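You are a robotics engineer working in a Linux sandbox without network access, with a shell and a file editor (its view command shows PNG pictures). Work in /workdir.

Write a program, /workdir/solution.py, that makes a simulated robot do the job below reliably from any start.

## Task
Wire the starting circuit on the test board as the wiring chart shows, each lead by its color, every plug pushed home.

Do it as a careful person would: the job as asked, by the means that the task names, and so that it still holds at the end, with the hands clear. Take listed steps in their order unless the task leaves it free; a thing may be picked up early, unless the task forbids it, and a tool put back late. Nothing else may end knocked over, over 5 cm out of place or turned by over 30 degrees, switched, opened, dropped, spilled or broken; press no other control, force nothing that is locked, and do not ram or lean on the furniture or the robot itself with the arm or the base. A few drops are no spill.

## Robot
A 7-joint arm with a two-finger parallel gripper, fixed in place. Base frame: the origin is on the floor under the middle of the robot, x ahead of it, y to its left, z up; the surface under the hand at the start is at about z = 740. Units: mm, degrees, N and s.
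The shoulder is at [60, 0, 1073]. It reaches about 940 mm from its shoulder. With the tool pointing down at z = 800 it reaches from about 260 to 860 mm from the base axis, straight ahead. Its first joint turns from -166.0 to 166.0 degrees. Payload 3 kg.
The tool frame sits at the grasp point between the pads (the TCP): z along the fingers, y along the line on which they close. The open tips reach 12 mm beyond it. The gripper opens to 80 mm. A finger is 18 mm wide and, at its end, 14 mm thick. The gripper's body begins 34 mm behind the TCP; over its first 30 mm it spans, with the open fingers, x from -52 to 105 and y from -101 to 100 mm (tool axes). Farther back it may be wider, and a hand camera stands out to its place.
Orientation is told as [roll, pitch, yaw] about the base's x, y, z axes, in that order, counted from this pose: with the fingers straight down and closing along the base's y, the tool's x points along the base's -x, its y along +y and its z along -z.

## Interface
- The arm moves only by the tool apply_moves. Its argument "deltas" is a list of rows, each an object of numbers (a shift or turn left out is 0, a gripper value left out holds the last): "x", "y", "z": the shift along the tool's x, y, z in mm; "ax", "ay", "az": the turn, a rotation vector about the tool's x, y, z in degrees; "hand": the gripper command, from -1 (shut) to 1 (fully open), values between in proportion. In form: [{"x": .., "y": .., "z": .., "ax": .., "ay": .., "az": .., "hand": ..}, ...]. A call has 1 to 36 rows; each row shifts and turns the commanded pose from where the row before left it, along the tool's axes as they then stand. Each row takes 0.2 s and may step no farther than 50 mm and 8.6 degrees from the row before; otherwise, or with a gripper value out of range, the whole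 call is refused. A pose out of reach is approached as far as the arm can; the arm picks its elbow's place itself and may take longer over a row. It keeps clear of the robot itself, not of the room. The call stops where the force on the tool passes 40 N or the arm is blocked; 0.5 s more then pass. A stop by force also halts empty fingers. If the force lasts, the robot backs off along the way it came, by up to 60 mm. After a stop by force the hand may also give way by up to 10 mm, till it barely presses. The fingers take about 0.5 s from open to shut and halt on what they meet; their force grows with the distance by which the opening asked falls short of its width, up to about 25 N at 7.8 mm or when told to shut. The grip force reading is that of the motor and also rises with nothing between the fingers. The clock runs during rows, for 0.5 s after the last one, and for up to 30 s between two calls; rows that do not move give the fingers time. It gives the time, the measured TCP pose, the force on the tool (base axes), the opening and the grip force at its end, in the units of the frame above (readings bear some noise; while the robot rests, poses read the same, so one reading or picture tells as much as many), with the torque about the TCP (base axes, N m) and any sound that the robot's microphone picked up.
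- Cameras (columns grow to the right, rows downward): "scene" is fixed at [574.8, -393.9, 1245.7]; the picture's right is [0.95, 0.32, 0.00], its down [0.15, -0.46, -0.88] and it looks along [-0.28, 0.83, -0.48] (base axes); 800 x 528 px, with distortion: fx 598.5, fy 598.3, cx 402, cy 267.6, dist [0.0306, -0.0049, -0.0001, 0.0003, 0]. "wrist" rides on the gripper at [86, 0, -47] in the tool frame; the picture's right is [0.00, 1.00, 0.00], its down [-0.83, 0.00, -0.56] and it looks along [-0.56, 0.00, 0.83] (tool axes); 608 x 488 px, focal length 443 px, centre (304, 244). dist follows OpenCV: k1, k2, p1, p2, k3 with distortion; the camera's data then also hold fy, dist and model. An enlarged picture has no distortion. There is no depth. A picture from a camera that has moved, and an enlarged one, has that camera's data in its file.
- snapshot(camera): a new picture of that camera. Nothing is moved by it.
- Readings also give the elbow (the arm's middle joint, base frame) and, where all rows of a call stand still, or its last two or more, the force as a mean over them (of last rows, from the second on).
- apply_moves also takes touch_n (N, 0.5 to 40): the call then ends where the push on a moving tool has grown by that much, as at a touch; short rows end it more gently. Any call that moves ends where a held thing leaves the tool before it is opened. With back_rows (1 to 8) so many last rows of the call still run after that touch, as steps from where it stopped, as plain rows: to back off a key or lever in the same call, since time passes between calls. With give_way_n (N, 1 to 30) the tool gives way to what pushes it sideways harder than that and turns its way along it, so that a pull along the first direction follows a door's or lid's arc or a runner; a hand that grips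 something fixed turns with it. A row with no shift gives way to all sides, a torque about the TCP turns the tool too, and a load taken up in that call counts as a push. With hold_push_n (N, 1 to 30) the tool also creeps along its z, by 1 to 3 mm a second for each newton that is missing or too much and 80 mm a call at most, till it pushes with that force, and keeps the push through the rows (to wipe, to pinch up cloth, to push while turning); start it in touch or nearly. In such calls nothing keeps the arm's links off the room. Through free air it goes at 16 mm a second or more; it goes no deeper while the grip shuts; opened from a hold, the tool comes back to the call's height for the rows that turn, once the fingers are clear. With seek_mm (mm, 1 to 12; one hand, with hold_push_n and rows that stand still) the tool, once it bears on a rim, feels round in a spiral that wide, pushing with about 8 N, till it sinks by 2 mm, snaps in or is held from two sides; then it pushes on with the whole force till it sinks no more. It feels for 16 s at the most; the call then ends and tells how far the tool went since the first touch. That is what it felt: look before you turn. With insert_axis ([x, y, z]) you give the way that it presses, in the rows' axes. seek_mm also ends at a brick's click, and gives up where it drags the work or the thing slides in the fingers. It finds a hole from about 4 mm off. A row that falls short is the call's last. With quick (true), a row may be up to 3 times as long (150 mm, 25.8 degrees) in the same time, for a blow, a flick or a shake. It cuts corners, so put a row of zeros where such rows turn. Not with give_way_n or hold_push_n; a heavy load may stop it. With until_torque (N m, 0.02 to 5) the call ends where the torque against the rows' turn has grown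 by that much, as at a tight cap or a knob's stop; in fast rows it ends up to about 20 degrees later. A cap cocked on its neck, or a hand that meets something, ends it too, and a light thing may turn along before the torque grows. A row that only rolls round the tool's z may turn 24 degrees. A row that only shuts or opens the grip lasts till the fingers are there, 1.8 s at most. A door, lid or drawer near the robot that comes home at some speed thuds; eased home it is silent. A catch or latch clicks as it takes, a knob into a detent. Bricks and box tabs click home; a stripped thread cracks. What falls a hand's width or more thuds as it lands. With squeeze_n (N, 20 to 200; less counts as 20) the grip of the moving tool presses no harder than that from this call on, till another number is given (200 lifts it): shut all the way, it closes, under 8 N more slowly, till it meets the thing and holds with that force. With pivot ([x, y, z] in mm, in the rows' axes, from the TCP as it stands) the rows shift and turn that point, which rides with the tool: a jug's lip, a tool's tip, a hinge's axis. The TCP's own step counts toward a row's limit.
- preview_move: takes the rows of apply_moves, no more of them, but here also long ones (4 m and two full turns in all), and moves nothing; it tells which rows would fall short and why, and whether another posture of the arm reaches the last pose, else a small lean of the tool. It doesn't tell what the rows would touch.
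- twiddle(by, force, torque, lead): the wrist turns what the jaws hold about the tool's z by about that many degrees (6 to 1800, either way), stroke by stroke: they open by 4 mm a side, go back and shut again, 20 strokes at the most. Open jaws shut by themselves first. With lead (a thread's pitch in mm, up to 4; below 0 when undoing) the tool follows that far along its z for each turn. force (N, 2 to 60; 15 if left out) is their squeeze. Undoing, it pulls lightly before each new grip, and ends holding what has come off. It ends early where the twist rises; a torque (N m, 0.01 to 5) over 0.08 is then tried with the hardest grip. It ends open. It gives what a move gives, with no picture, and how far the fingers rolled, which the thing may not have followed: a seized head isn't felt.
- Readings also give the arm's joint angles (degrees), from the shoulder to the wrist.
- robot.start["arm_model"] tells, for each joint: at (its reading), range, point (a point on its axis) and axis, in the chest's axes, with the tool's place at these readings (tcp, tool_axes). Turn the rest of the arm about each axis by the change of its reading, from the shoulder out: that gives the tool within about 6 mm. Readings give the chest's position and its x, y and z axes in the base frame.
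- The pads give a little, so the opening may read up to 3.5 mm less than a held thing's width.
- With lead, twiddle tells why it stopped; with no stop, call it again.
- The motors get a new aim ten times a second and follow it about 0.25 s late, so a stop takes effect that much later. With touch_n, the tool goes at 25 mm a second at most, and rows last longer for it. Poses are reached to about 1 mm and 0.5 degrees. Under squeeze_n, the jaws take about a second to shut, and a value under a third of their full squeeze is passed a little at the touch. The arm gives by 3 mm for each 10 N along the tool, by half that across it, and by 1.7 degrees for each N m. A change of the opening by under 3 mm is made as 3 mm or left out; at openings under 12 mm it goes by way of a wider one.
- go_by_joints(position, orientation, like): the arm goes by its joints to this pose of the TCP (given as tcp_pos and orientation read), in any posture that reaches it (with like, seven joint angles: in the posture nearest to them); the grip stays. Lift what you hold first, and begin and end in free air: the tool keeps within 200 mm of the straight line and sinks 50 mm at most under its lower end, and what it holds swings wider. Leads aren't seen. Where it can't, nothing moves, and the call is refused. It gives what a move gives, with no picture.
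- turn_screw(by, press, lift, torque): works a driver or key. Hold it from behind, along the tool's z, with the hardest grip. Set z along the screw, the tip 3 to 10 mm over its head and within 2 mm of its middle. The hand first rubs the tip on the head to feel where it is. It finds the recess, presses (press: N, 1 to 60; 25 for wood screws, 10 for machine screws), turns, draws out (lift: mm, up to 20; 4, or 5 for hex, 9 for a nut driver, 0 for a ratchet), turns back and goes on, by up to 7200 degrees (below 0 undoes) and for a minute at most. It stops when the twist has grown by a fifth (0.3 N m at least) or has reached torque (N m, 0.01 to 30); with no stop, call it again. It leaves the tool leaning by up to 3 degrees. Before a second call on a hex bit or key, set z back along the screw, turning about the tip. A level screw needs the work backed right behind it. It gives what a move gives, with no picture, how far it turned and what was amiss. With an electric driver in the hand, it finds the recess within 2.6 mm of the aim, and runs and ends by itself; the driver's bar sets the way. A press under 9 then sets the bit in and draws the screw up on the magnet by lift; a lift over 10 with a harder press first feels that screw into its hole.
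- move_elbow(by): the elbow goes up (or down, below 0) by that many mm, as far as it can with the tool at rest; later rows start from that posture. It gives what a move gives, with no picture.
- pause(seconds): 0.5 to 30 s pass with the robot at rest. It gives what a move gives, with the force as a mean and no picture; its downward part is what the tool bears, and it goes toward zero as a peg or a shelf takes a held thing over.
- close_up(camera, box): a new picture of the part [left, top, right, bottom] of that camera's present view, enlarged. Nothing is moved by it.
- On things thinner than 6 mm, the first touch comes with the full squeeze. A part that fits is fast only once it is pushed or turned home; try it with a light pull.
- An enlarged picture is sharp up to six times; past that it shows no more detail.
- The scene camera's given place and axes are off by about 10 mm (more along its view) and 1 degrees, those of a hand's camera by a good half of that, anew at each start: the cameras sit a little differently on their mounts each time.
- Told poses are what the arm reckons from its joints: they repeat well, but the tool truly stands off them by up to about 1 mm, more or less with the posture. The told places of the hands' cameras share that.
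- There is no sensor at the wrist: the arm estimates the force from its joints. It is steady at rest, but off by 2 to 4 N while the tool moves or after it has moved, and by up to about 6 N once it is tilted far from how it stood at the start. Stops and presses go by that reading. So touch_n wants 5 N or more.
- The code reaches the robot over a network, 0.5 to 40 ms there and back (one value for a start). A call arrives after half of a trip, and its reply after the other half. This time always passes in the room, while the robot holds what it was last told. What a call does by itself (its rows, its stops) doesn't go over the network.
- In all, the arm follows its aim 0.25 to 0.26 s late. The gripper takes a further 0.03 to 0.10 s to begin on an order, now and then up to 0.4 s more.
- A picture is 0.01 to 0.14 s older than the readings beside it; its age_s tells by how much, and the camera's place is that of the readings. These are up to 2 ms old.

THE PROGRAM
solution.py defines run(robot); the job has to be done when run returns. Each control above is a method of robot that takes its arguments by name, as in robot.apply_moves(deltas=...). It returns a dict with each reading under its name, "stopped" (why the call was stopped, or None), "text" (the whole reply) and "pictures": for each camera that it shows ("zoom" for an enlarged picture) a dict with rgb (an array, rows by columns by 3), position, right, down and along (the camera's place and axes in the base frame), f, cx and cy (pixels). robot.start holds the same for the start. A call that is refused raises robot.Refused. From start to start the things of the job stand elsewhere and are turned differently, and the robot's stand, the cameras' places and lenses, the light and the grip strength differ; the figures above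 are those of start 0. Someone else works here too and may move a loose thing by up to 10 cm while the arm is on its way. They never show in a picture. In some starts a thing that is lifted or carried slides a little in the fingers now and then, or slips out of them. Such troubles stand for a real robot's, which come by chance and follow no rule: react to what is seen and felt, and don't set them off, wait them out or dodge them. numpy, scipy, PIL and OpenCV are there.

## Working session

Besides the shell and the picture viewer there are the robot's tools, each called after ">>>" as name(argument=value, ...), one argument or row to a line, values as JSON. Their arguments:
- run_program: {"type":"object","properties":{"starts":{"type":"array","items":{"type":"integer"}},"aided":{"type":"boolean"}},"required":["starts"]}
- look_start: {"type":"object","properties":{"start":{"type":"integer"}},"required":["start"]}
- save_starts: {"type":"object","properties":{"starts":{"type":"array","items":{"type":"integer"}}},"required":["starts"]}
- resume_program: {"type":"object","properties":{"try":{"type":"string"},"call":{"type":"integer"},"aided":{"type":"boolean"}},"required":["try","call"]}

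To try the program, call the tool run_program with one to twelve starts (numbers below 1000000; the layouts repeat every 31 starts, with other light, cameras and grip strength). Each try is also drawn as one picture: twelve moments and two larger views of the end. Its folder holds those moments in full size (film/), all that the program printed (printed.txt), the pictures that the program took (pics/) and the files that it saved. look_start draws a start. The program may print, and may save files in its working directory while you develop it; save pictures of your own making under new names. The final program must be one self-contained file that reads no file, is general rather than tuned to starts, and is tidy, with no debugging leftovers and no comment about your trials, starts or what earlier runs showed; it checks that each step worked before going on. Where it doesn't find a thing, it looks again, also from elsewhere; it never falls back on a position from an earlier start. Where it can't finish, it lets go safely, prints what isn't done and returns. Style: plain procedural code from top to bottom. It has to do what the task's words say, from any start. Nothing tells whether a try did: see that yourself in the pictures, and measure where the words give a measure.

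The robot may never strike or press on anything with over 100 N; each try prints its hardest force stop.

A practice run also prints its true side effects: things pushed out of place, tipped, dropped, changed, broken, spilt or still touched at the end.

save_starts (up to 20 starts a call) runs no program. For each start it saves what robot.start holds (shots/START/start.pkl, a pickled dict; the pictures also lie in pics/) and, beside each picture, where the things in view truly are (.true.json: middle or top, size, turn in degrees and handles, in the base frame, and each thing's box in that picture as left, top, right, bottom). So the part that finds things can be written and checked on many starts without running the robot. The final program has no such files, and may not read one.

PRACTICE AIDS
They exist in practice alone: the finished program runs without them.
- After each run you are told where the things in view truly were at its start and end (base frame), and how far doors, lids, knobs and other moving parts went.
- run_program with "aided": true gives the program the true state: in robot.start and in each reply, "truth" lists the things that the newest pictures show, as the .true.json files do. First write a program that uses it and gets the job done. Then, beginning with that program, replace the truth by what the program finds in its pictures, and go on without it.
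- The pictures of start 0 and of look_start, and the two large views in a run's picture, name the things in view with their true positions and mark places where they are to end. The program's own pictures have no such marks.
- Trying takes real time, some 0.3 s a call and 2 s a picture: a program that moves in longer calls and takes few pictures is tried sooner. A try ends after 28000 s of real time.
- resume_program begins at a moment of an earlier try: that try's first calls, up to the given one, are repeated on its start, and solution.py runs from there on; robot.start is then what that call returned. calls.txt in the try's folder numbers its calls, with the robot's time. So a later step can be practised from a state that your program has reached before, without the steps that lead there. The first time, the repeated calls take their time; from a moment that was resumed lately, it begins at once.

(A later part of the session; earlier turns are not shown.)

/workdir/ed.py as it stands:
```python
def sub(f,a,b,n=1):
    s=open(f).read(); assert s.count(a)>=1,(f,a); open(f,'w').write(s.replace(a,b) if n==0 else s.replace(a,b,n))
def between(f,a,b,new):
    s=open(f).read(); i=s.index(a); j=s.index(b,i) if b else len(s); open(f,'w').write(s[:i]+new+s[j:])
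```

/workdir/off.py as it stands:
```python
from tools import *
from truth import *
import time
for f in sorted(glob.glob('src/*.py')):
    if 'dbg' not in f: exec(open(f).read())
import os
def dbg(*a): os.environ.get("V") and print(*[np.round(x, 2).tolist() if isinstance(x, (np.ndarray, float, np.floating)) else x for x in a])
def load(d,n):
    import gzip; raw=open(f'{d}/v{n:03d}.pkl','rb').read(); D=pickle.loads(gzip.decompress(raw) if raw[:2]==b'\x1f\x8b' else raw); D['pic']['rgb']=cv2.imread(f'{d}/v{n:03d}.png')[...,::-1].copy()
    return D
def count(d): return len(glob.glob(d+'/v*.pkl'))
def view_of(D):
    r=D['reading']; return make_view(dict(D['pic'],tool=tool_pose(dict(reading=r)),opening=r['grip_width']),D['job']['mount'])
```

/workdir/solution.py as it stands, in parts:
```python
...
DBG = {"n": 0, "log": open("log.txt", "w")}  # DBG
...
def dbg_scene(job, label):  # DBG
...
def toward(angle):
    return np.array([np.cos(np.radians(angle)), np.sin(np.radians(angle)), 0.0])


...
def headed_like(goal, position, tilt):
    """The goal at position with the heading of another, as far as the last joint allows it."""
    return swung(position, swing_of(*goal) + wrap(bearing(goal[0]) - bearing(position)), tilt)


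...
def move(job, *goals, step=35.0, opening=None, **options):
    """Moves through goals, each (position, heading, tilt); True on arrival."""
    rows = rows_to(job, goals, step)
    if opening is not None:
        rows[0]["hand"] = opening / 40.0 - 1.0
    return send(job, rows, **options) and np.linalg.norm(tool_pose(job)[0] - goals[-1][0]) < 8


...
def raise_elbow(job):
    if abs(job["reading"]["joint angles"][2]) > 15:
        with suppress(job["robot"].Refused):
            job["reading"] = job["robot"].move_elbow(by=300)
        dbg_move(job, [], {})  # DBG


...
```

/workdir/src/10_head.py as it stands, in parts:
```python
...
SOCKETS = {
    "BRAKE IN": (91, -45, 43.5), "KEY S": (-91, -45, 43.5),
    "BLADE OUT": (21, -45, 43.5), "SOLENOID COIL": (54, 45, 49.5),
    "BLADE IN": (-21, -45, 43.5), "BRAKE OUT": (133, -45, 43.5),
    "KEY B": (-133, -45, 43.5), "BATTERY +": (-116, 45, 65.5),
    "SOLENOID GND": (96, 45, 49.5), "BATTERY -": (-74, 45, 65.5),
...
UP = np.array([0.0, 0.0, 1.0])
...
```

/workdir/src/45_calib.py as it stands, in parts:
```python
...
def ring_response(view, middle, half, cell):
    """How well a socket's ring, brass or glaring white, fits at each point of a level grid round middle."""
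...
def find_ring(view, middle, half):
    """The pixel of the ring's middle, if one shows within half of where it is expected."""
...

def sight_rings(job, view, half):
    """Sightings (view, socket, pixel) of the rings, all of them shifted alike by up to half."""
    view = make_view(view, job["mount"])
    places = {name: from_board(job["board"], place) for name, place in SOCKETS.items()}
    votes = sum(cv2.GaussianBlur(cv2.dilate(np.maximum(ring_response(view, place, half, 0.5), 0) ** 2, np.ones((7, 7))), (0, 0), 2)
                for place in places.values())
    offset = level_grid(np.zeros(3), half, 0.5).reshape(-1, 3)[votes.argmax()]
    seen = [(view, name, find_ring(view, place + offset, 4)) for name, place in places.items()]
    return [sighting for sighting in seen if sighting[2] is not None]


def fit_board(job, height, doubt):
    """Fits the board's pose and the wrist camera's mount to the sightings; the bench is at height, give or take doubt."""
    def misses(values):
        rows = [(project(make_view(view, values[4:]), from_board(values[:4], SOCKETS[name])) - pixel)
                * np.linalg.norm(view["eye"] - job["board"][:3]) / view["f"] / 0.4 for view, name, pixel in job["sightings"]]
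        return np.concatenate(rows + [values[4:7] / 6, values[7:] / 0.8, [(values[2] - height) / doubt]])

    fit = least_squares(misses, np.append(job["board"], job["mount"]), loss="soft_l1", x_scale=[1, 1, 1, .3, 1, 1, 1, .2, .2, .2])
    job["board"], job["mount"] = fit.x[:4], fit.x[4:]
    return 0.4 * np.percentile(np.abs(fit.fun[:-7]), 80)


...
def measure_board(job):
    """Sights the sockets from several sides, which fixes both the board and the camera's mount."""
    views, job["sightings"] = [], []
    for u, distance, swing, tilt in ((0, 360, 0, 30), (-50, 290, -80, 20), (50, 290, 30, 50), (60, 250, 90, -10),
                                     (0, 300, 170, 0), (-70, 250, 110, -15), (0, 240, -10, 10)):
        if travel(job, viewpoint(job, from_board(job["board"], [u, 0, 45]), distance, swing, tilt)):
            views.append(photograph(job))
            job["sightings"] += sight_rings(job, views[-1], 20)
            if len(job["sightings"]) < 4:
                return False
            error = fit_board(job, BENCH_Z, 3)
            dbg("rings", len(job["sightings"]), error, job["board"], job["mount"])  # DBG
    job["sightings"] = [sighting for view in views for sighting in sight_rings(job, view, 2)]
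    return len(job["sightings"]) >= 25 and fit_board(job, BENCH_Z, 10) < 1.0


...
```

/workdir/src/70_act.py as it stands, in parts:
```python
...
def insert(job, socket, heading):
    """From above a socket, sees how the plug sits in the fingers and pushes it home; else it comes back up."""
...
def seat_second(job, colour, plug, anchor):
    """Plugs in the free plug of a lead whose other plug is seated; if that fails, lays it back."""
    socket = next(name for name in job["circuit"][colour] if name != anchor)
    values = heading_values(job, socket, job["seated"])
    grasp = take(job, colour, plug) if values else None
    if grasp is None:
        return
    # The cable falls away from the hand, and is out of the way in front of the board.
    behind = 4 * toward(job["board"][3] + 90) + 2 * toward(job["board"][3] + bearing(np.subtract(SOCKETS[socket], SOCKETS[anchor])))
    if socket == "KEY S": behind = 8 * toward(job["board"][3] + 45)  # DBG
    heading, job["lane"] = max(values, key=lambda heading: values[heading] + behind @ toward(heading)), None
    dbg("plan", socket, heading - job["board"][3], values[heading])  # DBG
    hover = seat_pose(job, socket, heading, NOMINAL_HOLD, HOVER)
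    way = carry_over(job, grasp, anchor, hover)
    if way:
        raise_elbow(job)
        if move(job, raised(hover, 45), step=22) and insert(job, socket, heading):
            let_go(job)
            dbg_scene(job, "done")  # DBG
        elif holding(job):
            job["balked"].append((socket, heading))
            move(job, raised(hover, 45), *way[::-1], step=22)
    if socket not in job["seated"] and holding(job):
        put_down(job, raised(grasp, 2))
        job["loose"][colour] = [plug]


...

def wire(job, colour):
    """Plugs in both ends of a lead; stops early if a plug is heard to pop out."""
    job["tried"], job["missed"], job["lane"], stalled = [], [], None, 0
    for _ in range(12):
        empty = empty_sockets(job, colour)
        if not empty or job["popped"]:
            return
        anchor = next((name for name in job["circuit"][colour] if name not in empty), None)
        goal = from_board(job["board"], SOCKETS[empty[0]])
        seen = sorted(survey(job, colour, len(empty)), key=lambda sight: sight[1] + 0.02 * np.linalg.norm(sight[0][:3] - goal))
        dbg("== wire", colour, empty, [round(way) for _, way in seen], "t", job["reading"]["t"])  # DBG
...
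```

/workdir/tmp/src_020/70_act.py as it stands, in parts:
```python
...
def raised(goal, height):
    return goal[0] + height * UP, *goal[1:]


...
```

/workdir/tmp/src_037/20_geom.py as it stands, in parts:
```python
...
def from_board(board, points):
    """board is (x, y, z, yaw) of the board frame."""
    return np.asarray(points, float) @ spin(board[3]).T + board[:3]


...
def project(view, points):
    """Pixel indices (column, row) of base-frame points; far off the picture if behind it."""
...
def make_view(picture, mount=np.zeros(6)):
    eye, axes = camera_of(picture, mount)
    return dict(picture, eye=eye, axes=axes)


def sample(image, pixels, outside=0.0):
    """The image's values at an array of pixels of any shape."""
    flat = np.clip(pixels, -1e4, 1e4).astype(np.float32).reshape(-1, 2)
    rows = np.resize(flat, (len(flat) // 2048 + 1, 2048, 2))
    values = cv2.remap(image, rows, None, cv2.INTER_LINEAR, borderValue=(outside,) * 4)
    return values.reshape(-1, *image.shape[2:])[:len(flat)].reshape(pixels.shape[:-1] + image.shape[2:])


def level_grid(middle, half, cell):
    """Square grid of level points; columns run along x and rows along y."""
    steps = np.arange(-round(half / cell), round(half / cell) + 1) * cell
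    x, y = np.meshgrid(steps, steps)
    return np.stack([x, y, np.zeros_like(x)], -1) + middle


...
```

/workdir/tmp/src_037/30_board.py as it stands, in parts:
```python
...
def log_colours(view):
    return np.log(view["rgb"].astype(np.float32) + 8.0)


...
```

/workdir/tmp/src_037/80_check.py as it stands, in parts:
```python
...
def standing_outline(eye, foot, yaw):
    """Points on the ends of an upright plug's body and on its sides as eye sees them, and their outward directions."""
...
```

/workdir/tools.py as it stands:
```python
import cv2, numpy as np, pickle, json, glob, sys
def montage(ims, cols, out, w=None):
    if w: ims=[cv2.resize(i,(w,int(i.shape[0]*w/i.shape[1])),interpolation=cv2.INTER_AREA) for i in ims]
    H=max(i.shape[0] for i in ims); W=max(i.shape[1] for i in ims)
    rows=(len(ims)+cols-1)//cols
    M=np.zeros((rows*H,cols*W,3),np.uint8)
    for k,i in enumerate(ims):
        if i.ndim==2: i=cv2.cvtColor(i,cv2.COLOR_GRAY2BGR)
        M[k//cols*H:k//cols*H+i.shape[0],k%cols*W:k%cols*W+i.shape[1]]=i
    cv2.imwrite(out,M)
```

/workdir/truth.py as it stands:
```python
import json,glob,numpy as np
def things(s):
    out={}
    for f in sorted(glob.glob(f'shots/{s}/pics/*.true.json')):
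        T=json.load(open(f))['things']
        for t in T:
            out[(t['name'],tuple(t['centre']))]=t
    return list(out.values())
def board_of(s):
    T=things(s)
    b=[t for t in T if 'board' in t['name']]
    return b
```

View /workdir/tmp/m1.png

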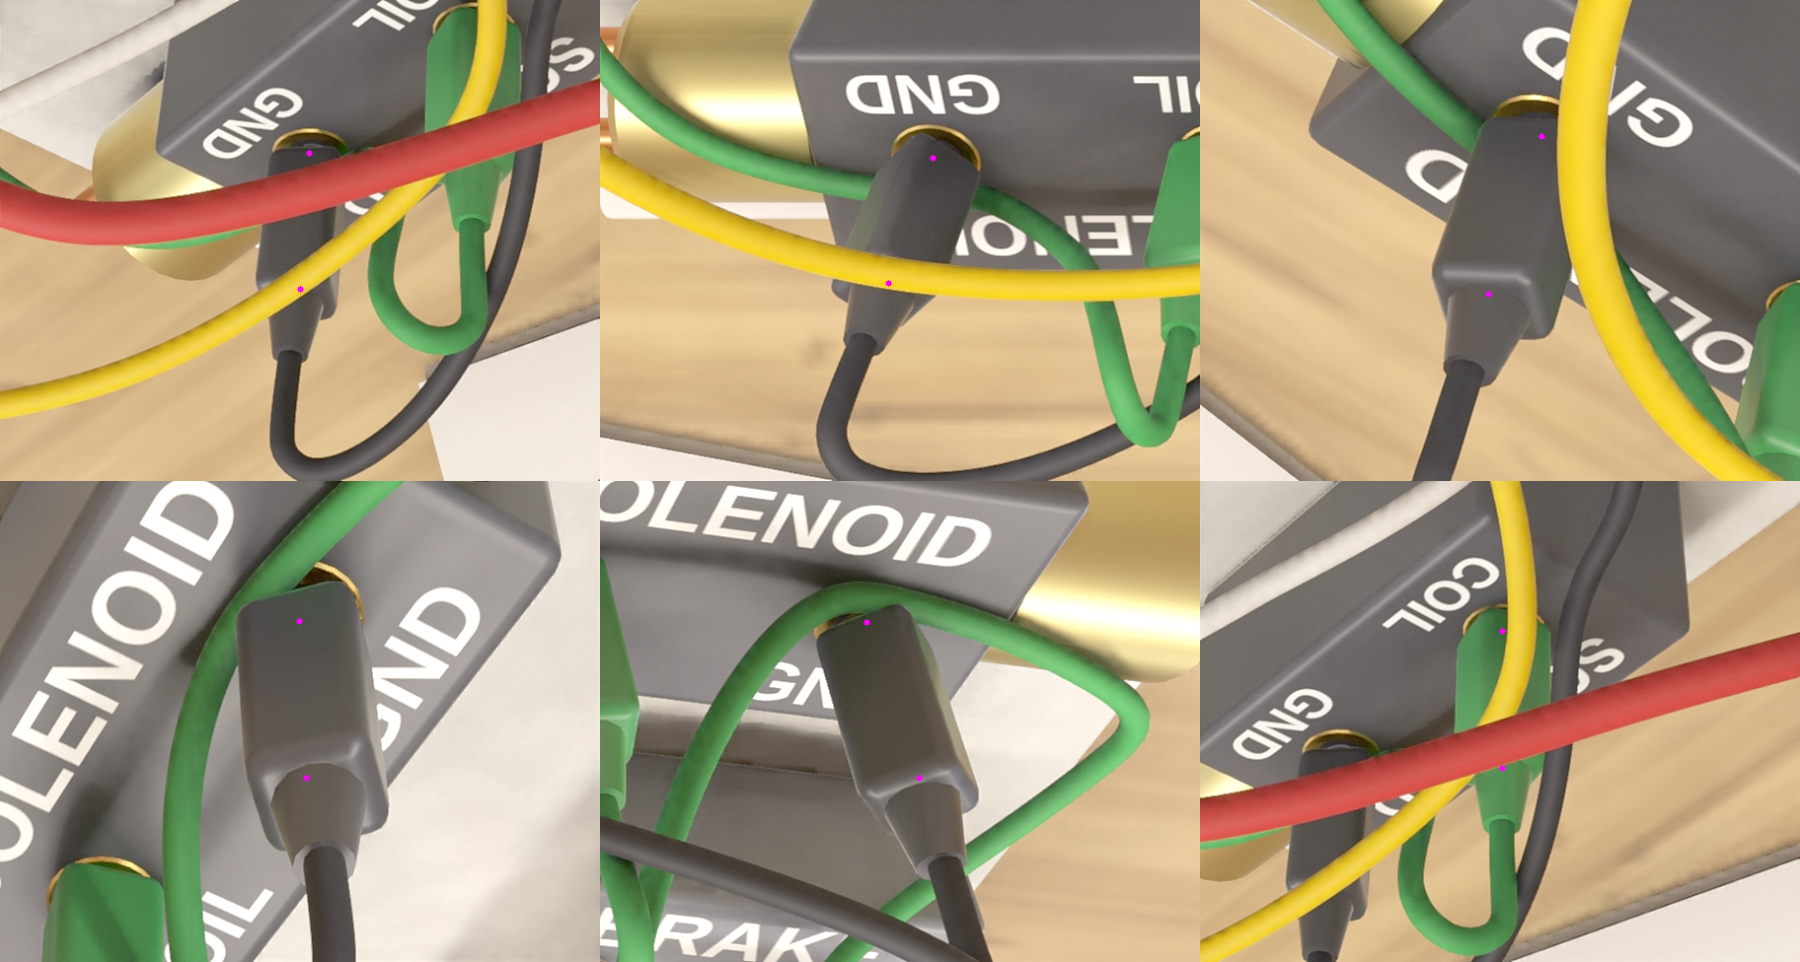

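```bash
cd /workdir && cat > tmp/t1.py <<'EOF'
import sys; sys.path.insert(0,'.')
from off import *
d='runs/038_start32'
views=[view_of(load(d,n)) for n in (111,122,133,144,155)]
job=load(d,111)['job']; socket='SOLENOID GND'
foot=from_board(job['board'],SOCKETS[socket])
images = [cv2.GaussianBlur(log_colours(view), (0, 0), 1.2) for view in views]
def best_of(yaws, shifts):
    scores = np.zeros((len(yaws), len(shifts)))
    for view, image in zip(views, images):
        points, normals = np.moveaxis([standing_outline(view["eye"], foot, yaw) for yaw in yaws], 1, 0)
        inner, outer = (sample(image, project(view, (points + gap * normals)[:, None] + shifts[:, None])) for gap in (-0.35, 0.35))
        scores += np.sqrt(np.minimum(np.linalg.norm(inner - outer, axis=3) / 0.6, 1.0)).mean(2) / len(views)
    row, column = np.unravel_index(scores.argmax(), scores.shape)
    return scores.max(), yaws[row], shifts[column]
near=np.arange(-1.2,1.3,0.2)
for z in np.arange(-1.5,4,0.5):
    print(z,best_of(np.arange(0,90,3),np.array([(x,y,z) for x in near for y in near])))
ims=[]
s,yaw,off_=best_of(np.arange(0,90,3),np.array([(x,y,0) for x in near for y in near]))
for v in views:
    im=np.clip(255*(v['rgb'][...,::-1]/255.)**0.6,0,255).astype(np.uint8).copy()
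    im=cv2.resize(im,None,fx=2,fy=2)
    for p in project(v,standing_outline(v['eye'],foot,yaw)[0]+off_): cv2.circle(im,tuple(int(round(2*x+0.5)) for x in p),2,(255,0,255),-1)
    c=(2*project(v,foot+13*UP)).astype(int); ims.append(im[max(0,c[1]-300):c[1]+300,max(0,c[0]-300):c[0]+300])
montage(ims,3,'tmp/m1.png',w=600)
EOF
python tmp/t1.py; python - <<'EOF'
import glob,json
print(glob.glob('/workdir/runs/038_start32/film/*'))
EOF
```

```text
-1.5 (np.float64(0.7056449800729752), np.int64(78), array([ 0.2,  0.2, -1.5]))
-1.0 (np.float64(0.7108898013830185), np.int64(78), array([ 0.2,  0.2, -1. ]))
-0.5 (np.float64(0.72304567694664), np.int64(78), array([ 0.2,  0.4, -0.5]))
0.0 (np.float64(0.7206546813249588), np.int64(78), array([-2.22044605e-16,  6.00000000e-01,  0.00000000e+00]))
0.5 (np.float64(0.7205535918474197), np.int64(78), array([-2.22044605e-16,  4.00000000e-01,  5.00000000e-01]))
1.0 (np.float64(0.7212765365839005), np.int64(78), array([0.2, 0.6, 1. ]))
1.5 (np.float64(0.7260712236166), np.int64(84), array([-0.6,  1. ,  1.5]))
2.0 (np.float64(0.7330176532268524), np.int64(84), array([-0.6,  0.6,  2. ]))
2.5 (np.float64(0.7317554950714111), np.int64(84), array([-0.6,  0.8,  2.5]))
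3.0 (np.float64(0.6973023042082787), np.int64(84), array([-0.6,  1. ,  3. ]))
3.5 (np.float64(0.6551789790391922), np.int64(84), array([-0.6,  1. ,  3.5]))
['/workdir/runs/038_start32/film/08_886s.png', '/workdir/runs/038_start32/film/10_1288s.png', '/workdir/runs/038_start32/film/03_139s.png', '/workdir/runs/038_start32/film/06_540s.png', '/workdir/runs/038_start32/film/11_1532s.png', '/workdir/runs/038_start32/film/00_0s.png', '/workdir/runs/038_start32/film/09_1099s.png', '/workdir/runs/038_start32/film/04_244s.png', '/workdir/runs/038_start32/film/05_349s.png', '/workdir/runs/038_start32/film/07_718s.png', '/workdir/runs/038_start32/film/02_81s.png', '/workdir/runs/038_start32/film/01_43s.png']
```

View /workdir/tmp/m1.png

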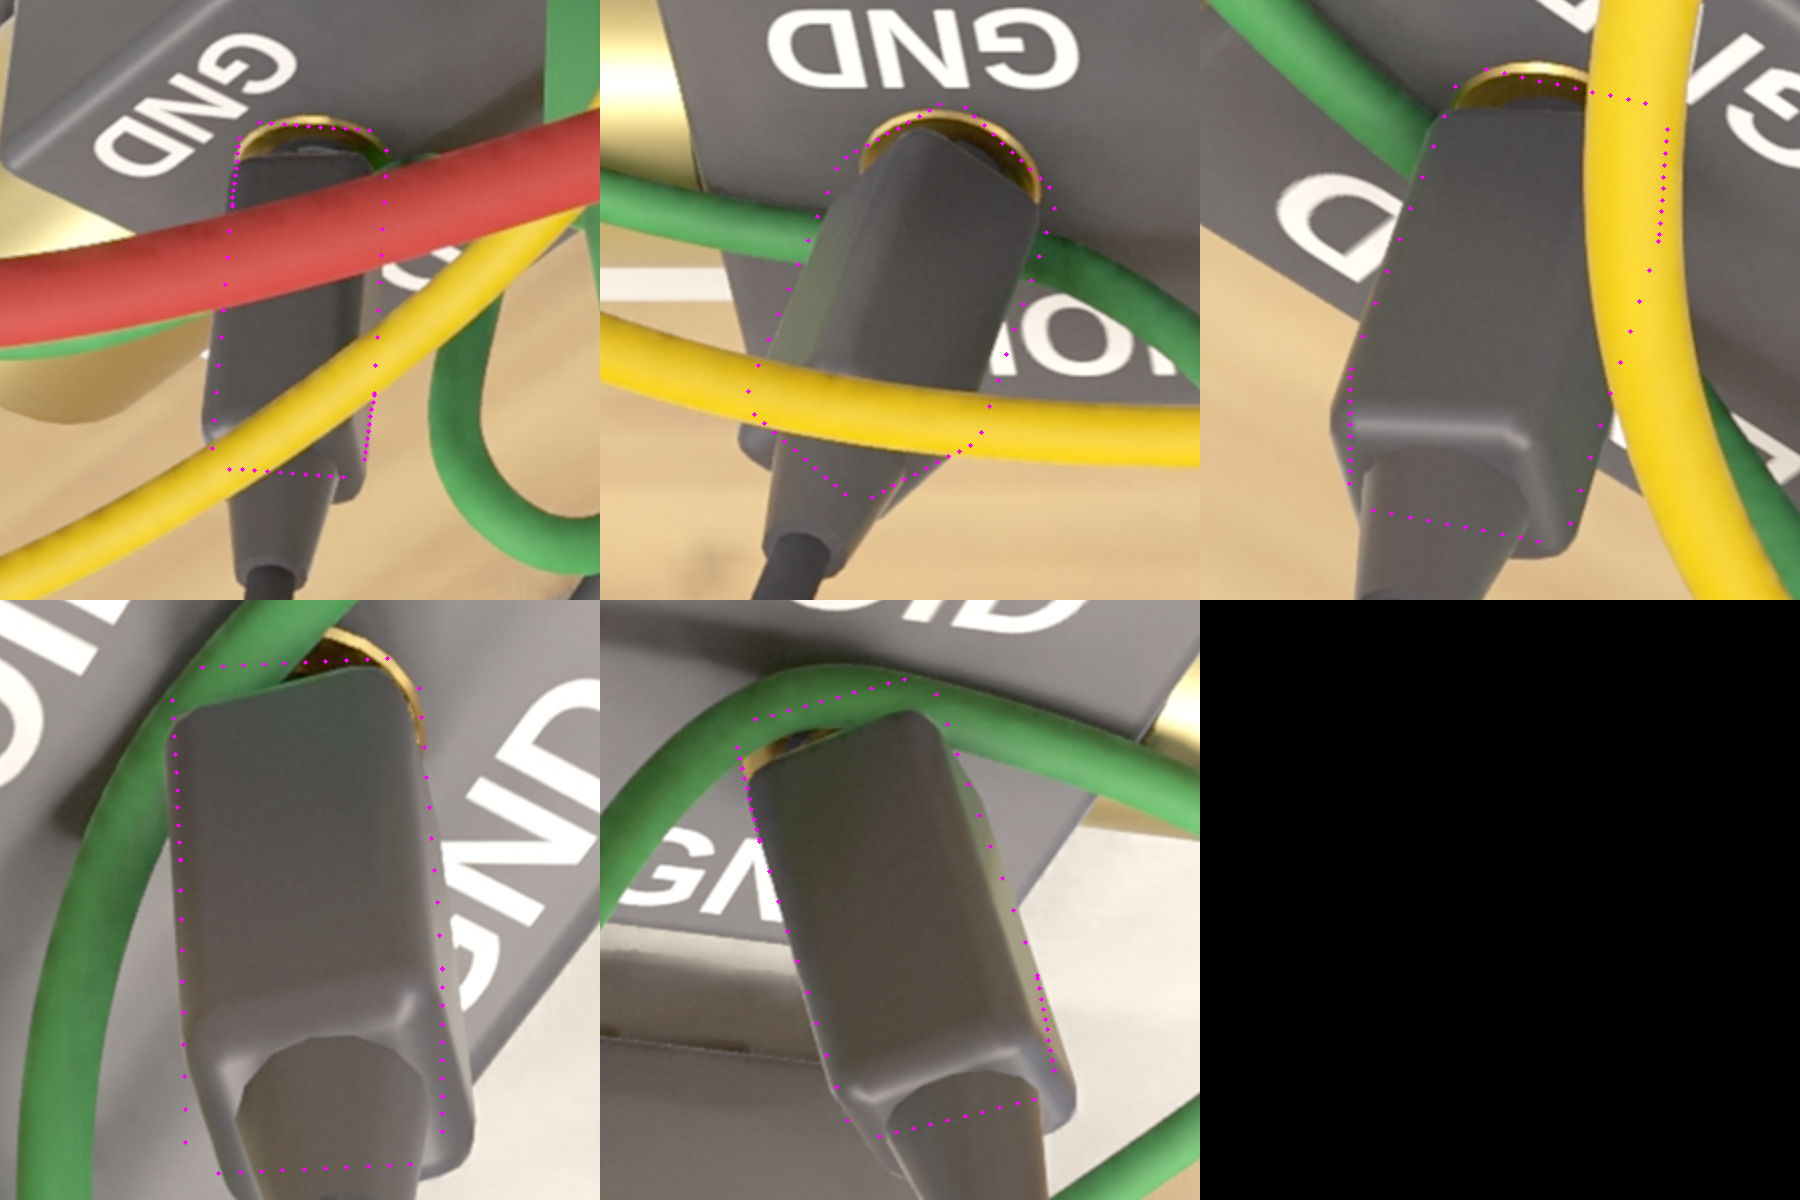

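```bash
cd /workdir && cat > tmp/e1.py <<'EOF'
import sys; sys.path.insert(0,'.')
from ed import *
between('src/45_calib.py','def sight_rings(job, view, half):','def fit_board(','''def sight_rings(job, view, half, nearer=0.0):
    """Sightings (view, socket, pixel) of the rings, all of them shifted alike by up to half, with the camera so much nearer."""
    view = make_view(view, job["mount"] + [0, 0, nearer, 0, 0, 0])
    places = {name: from_board(job["board"], place) for name, place in SOCKETS.items()}
    votes = sum(cv2.GaussianBlur(cv2.dilate(np.maximum(ring_response(view, place, half, 0.5), 0) ** 2, np.ones((7, 7))), (0, 0), 2)
                for place in places.values())
    offset = level_grid(np.zeros(3), half, 0.5).reshape(-1, 3)[votes.argmax()]
    seen = [(view, name, find_ring(view, place + offset, 4)) for name, place in places.items()]
    return [sighting for sighting in seen if sighting[2] is not None]


''')
sub('src/45_calib.py','''job["sightings"] += sight_rings(job, views[-1], 20)''','''job["sightings"] += max((sight_rings(job, views[-1], 30, nearer) for nearer in (0, -12, 12, -24, 24, -36, 36)), key=len)''')
sub('src/45_calib.py','values[4:7] / 6,','values[4:7] / [6, 6, 12],')
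EOF
python tmp/e1.py; cat > tmp/t1.py <<'EOF'
import sys; sys.path.insert(0,'.')
from off import *
d='runs/038_start56'
for n in (2,6,8):
    D=load(d,n); v=view_of(D); job=D['job']; t=time.time()
    S=[sight_rings(job,v,30,nearer) for nearer in (0, -12, 12, -24, 24, -36, 36)]
    print([len(s) for s in S],time.time()-t)
    job['sightings']=max(S,key=len)
    if len(job['sightings'])>3: print(fit_board(job,740,3),job['board'].round(1),job['mount'].round(1))
EOF
python tmp/t1.py; python sc.py 54 4 480 "[2,3,4,5,6,7,8,9]"
```

```text
[2, 6, 2, 10, 2, 6, 2] 0.44817137718200684
0.035130124420265425 [403.5 314.8 739.3 -44.7] [  0.    0.2 -23.3  -0.4  -0.1  -0. ]
[2, 6, 2, 10, 2, 6, 2] 0.4486978054046631
0.04977173185809419 [403.5 315.3 739.3 -44.7] [  0.    0.2 -23.4  -0.5  -0.1  -0. ]
[2, 6, 2, 10, 2, 6, 2] 0.44391441345214844
0.04015615589021204 [403.  314.9 739.3 -44.7] [  0.    0.2 -23.5  -0.4  -0.1  -0. ]
```

View /workdir/tmp/m1.png

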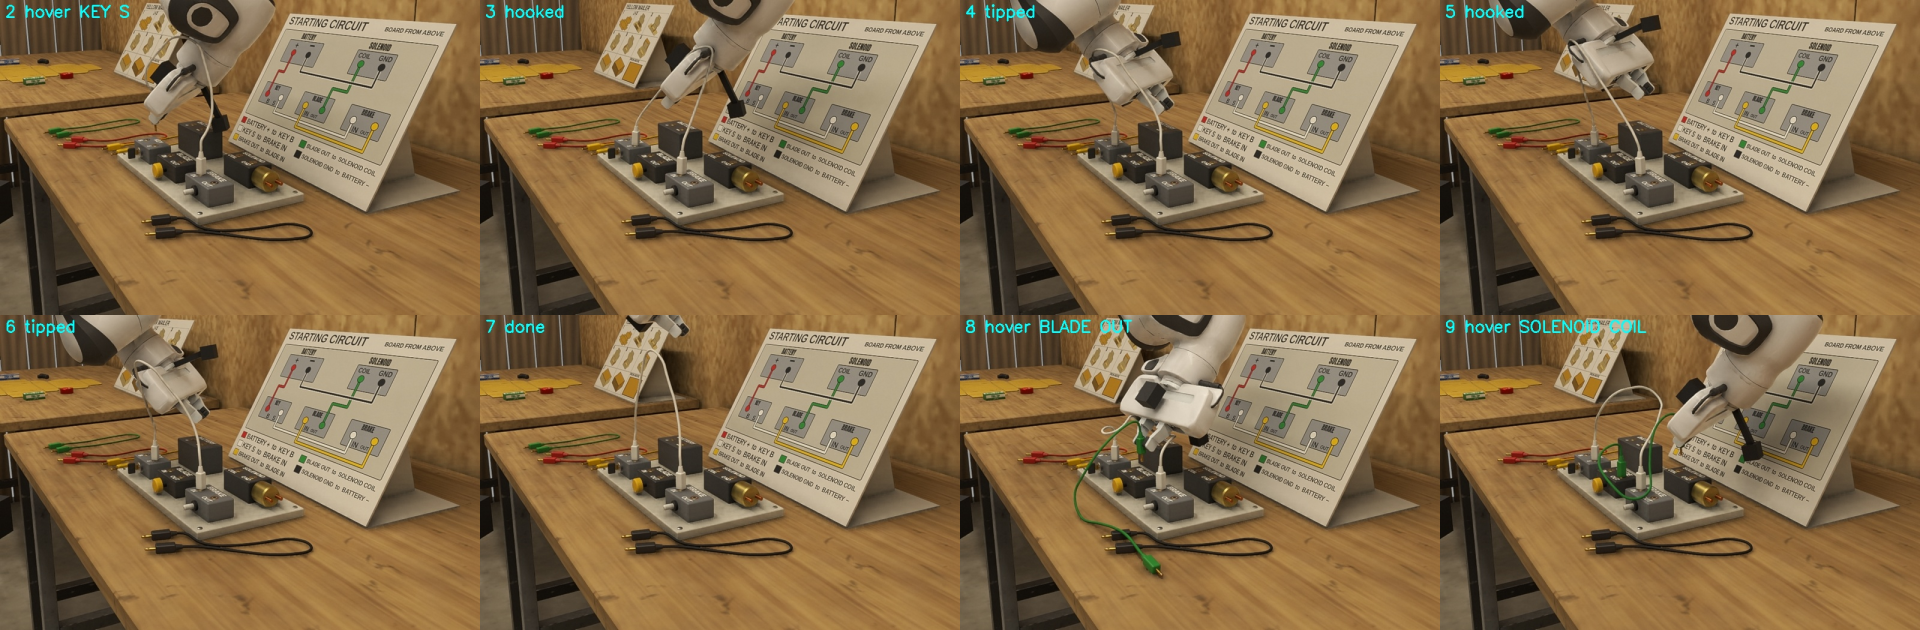

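```bash
cd /workdir && cat > tmp/e1.py <<'EOF'
import sys; sys.path.insert(0,'.')
from ed import *
sub('src/70_act.py','''    if socket == "KEY S": behind = 8 * toward(job["board"][3] + 45)  # DBG
''','')
sub('src/70_act.py','''        raise_elbow(job)
        if move(job, raised(hover, 45), step=22) and insert(job, socket, heading):
''','''        raise_elbow(job)
        bowing = headed_like(hover, hover[0] + 40 * UP - 60 * toward(job["board"][3] + 90), 25)
        if len(job["seated"]) == 1:
            move(job, bowing, step=22)
            dbg_scene(job, "bowed")  # DBG
        if move(job, raised(hover, 45), step=22) and insert(job, socket, heading):
''')
EOF
python tmp/e1.py; cat src/*.py > solution.py; python - <<'EOF'
s=open('/workdir/solution.py').read()
s=s.replace("            wire(job, colour)\n","            wire(job, colour)\n            return []\n")
open('/workdir/solution.py','w').write(s)
EOF
```

```text
(no output)
```

>>> run_program(
  starts=[23,26,28,56],
)

```text
start 23: the program ran to its end; ended at 277 s after 188 calls; force stops 0; side effects: none; picture: runs/039_start23/film.png
truly, at the start (base frame, mm): red jumper lead middle [251.0, 503.0, 743.0]; red bullet plug middle [142.0, 466.0, 746.0], turned -81.0 degrees; red bullet plug middle [149.0, 423.0, 746.0], turned -81.0 degrees; white jumper lead middle [818.0, 154.0, 743.0]; white bullet plug middle [728.0, 64.0, 746.0], turned -35.0 degrees; white bullet plug middle [764.0, 39.0, 746.0], turned -35.0 degrees; yellow jumper lead middle [339.0, 518.0, 743.0]; yellow bullet plug middle [245.0, 431.0, 746.0], turned -38.0 degrees; yellow bullet plug middle [280.0, 404.0, 746.0], turned -38.0 degrees; green jumper lead middle [143.0, 606.0, 743.0]; green bullet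 plug middle [54.0, 514.0, 746.0], turned -34.0 degrees; green bullet plug middle [90.0, 490.0, 746.0], turned -34.0 degrees; black jumper lead middle [597.0, 136.0, 743.0]; black bullet plug middle [471.0, 126.0, 746.0], turned -59.0 degrees; black bullet plug middle [494.0, 88.0, 746.0], turned -59.0 degrees; wiring chart middle [676.0, 456.0, 873.0], turned -47.0 degrees
truly, at the end (base frame, mm): red jumper lead middle [251.0, 503.0, 743.0]; red bullet plug middle [142.0, 466.0, 746.0], turned -81.0 degrees; red bullet plug middle [149.0, 423.0, 746.0], turned -81.0 degrees; white jumper lead middle [426.0, 277.0, 900.0]; white bullet plug middle [379.0, 352.0, 791.0], turned -85.0 degrees; white bullet plug middle [507.0, 223.0, 791.0], turned -25.0 degrees; yellow jumper lead middle [339.0, 518.0, 743.0]; yellow bullet plug middle [245.0, 431.0, 746.0], turned -38.0 degrees; yellow bullet plug middle [280.0, 404.0, 746.0], turned -38.0 degrees; green jumper lead middle [143.0, 606.0, 743.0]; green bullet plug middle [54.0, 514.0, 746.0], turned -34.0 degrees; green bullet plug middle [90.0, 490.0, 746.0], turned -34.0 degrees; black jumper lead middle [597.0, 135.0, 743.0]; black bullet plug middle [471.0, 126.0, 746.0], turned -59.0 degrees; black bullet plug middle [493.0, 88.0, 746.0], turned -63.0 degrees; wiring chart middle [676.0, 456.0, 873.0], turned -47.0 degrees
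Not done. Empty sockets: BLADE OUT, SOLENOID COIL, BLADE IN, BRAKE OUT, KEY B, BATTERY +, SOLENOID GND, BATTERY - - plugs that may not be home: none

start 26: the program ran to its end; ended at 225 s after 150 calls; force stops 0; side effects: none; picture: runs/039_start26/film.png
truly, at the start (base frame, mm): red jumper lead middle [166.0, 466.0, 743.0]; red bullet plug middle [70.0, 382.0, 746.0], turned -39.0 degrees; red bullet plug middle [105.0, 355.0, 746.0], turned -39.0 degrees; white jumper lead middle [563.0, 84.0, 743.0]; white bullet plug middle [475.0, -9.0, 746.0], turned -33.0 degrees; white bullet plug middle [512.0, -33.0, 746.0], turned -34.0 degrees; yellow jumper lead middle [227.0, 419.0, 748.0]; yellow bullet plug middle [156.0, 314.0, 746.0], turned -21.0 degrees; yellow bullet plug middle [197.0, 299.0, 746.0], turned -21.0 degrees; green jumper lead middle [26.0, 654.0, 743.0]; green bullet plug middle [-12.0, 532.0, 746.0], turned -7.0 degrees; green bullet plug middle [32.0, 527.0, 746.0], turned -7.0 degrees; black jumper lead middle [578.0, 149.0, 744.0]; black bullet plug middle [459.0, 102.0, 746.0], turned -59.0 degrees; black bullet plug middle [482.0, 65.0, 746.0], turned -59.0 degrees; wiring chart middle [625.0, 432.0, 873.0], turned -52.0 degrees
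truly, at the end (base frame, mm): red jumper lead middle [166.0, 466.0, 743.0]; red bullet plug middle [70.0, 382.0, 746.0], turned -39.0 degrees; red bullet plug middle [105.0, 355.0, 746.0], turned -39.0 degrees; white jumper lead middle [381.0, 295.0, 903.0]; white bullet plug middle [308.0, 352.0, 791.0], turned -1.0 degrees; white bullet plug middle [436.0, 223.0, 791.0], turned -25.0 degrees; yellow jumper lead middle [227.0, 419.0, 748.0]; yellow bullet plug middle [156.0, 314.0, 746.0], turned -21.0 degrees; yellow bullet plug middle [197.0, 299.0, 746.0], turned -21.0 degrees; green jumper lead middle [26.0, 654.0, 743.0]; green bullet plug middle [-12.0, 532.0, 746.0], turned -7.0 degrees; green bullet plug middle [32.0, 527.0, 746.0], turned -7.0 degrees; black jumper lead middle [578.0, 148.0, 743.0]; black bullet plug middle [459.0, 102.0, 746.0], turned -58.0 degrees; black bullet plug middle [482.0, 65.0, 746.0], turned -60.0 degrees; wiring chart middle [625.0, 432.0, 873.0], turned -52.0 degrees
Not done. Empty sockets: BLADE OUT, SOLENOID COIL, BLADE IN, BRAKE OUT, KEY B, BATTERY +, SOLENOID GND, BATTERY - - plugs that may not be home: none

start 28: the program ran to its end; ended at 275 s after 179 calls; force stops 0; side effects: none; picture: runs/039_start28/film.png
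truly, at the start (base frame, mm): red jumper lead middle [197.0, 497.0, 743.0]; red bullet plug middle [125.0, 395.0, 746.0], turned -31.0 degrees; red bullet plug middle [163.0, 373.0, 746.0], turned -31.0 degrees; white jumper lead middle [762.0, 227.0, 743.0]; white bullet plug middle [665.0, 145.0, 746.0], turned -40.0 degrees; white bullet plug middle [699.0, 117.0, 746.0], turned -40.0 degrees; yellow jumper lead middle [335.0, 564.0, 743.0]; yellow bullet plug middle [230.0, 492.0, 746.0], turned -45.0 degrees; yellow bullet plug middle [261.0, 460.0, 746.0], turned -45.0 degrees; green jumper lead middle [122.0, 707.0, 743.0]; green bullet plug middle [83.0, 585.0, 746.0], turned -8.0 degrees; green bullet plug middle [127.0, 579.0, 746.0], turned -8.0 degrees; black jumper lead middle [550.0, 159.0, 743.0]; black bullet plug middle [422.0, 172.0, 746.0], turned -73.0 degrees; black bullet plug middle [435.0, 130.0, 746.0], turned -73.0 degrees
truly, at the end (base frame, mm): red jumper lead middle [197.0, 497.0, 743.0]; red bullet plug middle [125.0, 395.0, 746.0], turned -31.0 degrees; red bullet plug middle [163.0, 373.0, 746.0], turned -31.0 degrees; white jumper lead middle [434.0, 346.0, 894.0]; white bullet plug middle [343.0, 387.0, 790.0], turned -1.0 degrees; white bullet plug middle [472.0, 258.0, 791.0], turned -25.0 degrees; yellow jumper lead middle [335.0, 564.0, 743.0]; yellow bullet plug middle [230.0, 492.0, 746.0], turned -45.0 degrees; yellow bullet plug middle [261.0, 460.0, 746.0], turned -45.0 degrees; green jumper lead middle [122.0, 707.0, 743.0]; green bullet plug middle [83.0, 585.0, 746.0], turned -8.0 degrees; green bullet plug middle [127.0, 579.0, 746.0], turned -8.0 degrees; black jumper lead middle [550.0, 159.0, 743.0]; black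 bullet plug middle [422.0, 172.0, 746.0], turned -73.0 degrees; black bullet plug middle [435.0, 130.0, 746.0], turned -73.0 degrees; wiring chart middle [570.0, 627.0, 873.0], turned -35.0 degrees
Not done. Empty sockets: BLADE OUT, SOLENOID COIL, BLADE IN, BRAKE OUT, KEY B, BATTERY +, SOLENOID GND, BATTERY - - plugs that may not be home: none

start 56: the program ran to its end; ended at 255 s after 176 calls; force stops 0; side effects: none; picture: runs/039_start56/film.png
truly, at the start (base frame, mm): red jumper lead middle [207.0, 564.0, 743.0]; red bullet plug middle [106.0, 485.0, 746.0], turned -42.0 degrees; red bullet plug middle [139.0, 455.0, 746.0], turned -42.0 degrees; white jumper lead middle [521.0, 98.0, 743.0]; white bullet plug middle [398.0, 56.0, 746.0], turned -49.0 degrees; white bullet plug middle [426.0, 23.0, 746.0], turned -49.0 degrees; yellow jumper lead middle [222.0, 413.0, 743.0]; yellow bullet plug middle [130.0, 335.0, 746.0], turned -53.0 degrees; yellow bullet plug middle [157.0, 300.0, 746.0], turned -53.0 degrees; green jumper lead middle [83.0, 496.0, 743.0]; green bullet plug middle [73.0, 419.0, 746.0], turned -54.0 degrees; green bullet plug middle [99.0, 383.0, 746.0], turned -54.0 degrees; black jumper lead middle [645.0, 216.0, 743.0]; black bullet plug middle [574.0, 153.0, 746.0], turned -26.0 degrees; black bullet plug middle [614.0, 133.0, 746.0], turned -26.0 degrees
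truly, at the end (base frame, mm): red jumper lead middle [207.0, 564.0, 743.0]; red bullet plug middle [106.0, 485.0, 746.0], turned -42.0 degrees; red bullet plug middle [139.0, 455.0, 746.0], turned -42.0 degrees; white jumper lead middle [343.0, 261.0, 803.0]; white bullet plug middle [436.0, 223.0, 790.0], turned -25.0 degrees; white bullet plug middle [308.0, 352.0, 791.0], turned -90.0 degrees; yellow jumper lead middle [222.0, 413.0, 743.0]; yellow bullet plug middle [130.0, 335.0, 746.0], turned -53.0 degrees; yellow bullet plug middle [157.0, 300.0, 746.0], turned -53.0 degrees; green jumper lead middle [83.0, 496.0, 743.0]; green bullet plug middle [73.0, 419.0, 746.0], turned -54.0 degrees; green bullet plug middle [99.0, 383.0, 746.0], turned -54.0 degrees; black jumper lead middle [645.0, 216.0, 743.0]; black bullet plug middle [572.0, 153.0, 746.0], turned -28.0 degrees; black bullet plug middle [614.0, 133.0, 746.0], turned -26.0 degrees; wiring chart middle [664.0, 456.0, 873.0], turned -60.0 degrees
Not done. Empty sockets: BLADE OUT, SOLENOID COIL, BLADE IN, BRAKE OUT, KEY B, BATTERY +, SOLENOID GND, BATTERY - - plugs that may not be home: none
```

```bash
cd /workdir && python res.py 039 | cut -c1-60; cat > tmp/t1.py <<'EOF'
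import sys; sys.path.insert(0,'.')
from tools import *
ims=[]
for k in sys.argv[2:]:
    fs=sorted(glob.glob(f'runs/{sys.argv[1]}_start{k}/s*.jpg'))[-4:]
    ims+=[cv2.resize(cv2.imread(f),(480,330)) for f in fs]
montage(ims,4,'tmp/m1.png',w=480)
EOF
cp tmp/t1.py last4.py; python last4.py 039 23 26 28 56
```

```text
 23  WA W!+0 W..!+1 UT, KEY B, BATTERY +, SOLENOID GND, BATT
 26  W!+2 W!+0 UT, KEY B, BATTERY +, SOLENOID GND, BATTERY -
 28  WA W!+0 W!+1 UT, KEY B, BATTERY +, SOLENOID GND, BATTER
 56  W!+1 Ws W!+1 UT, KEY B, BATTERY +, SOLENOID GND, BATTER
```

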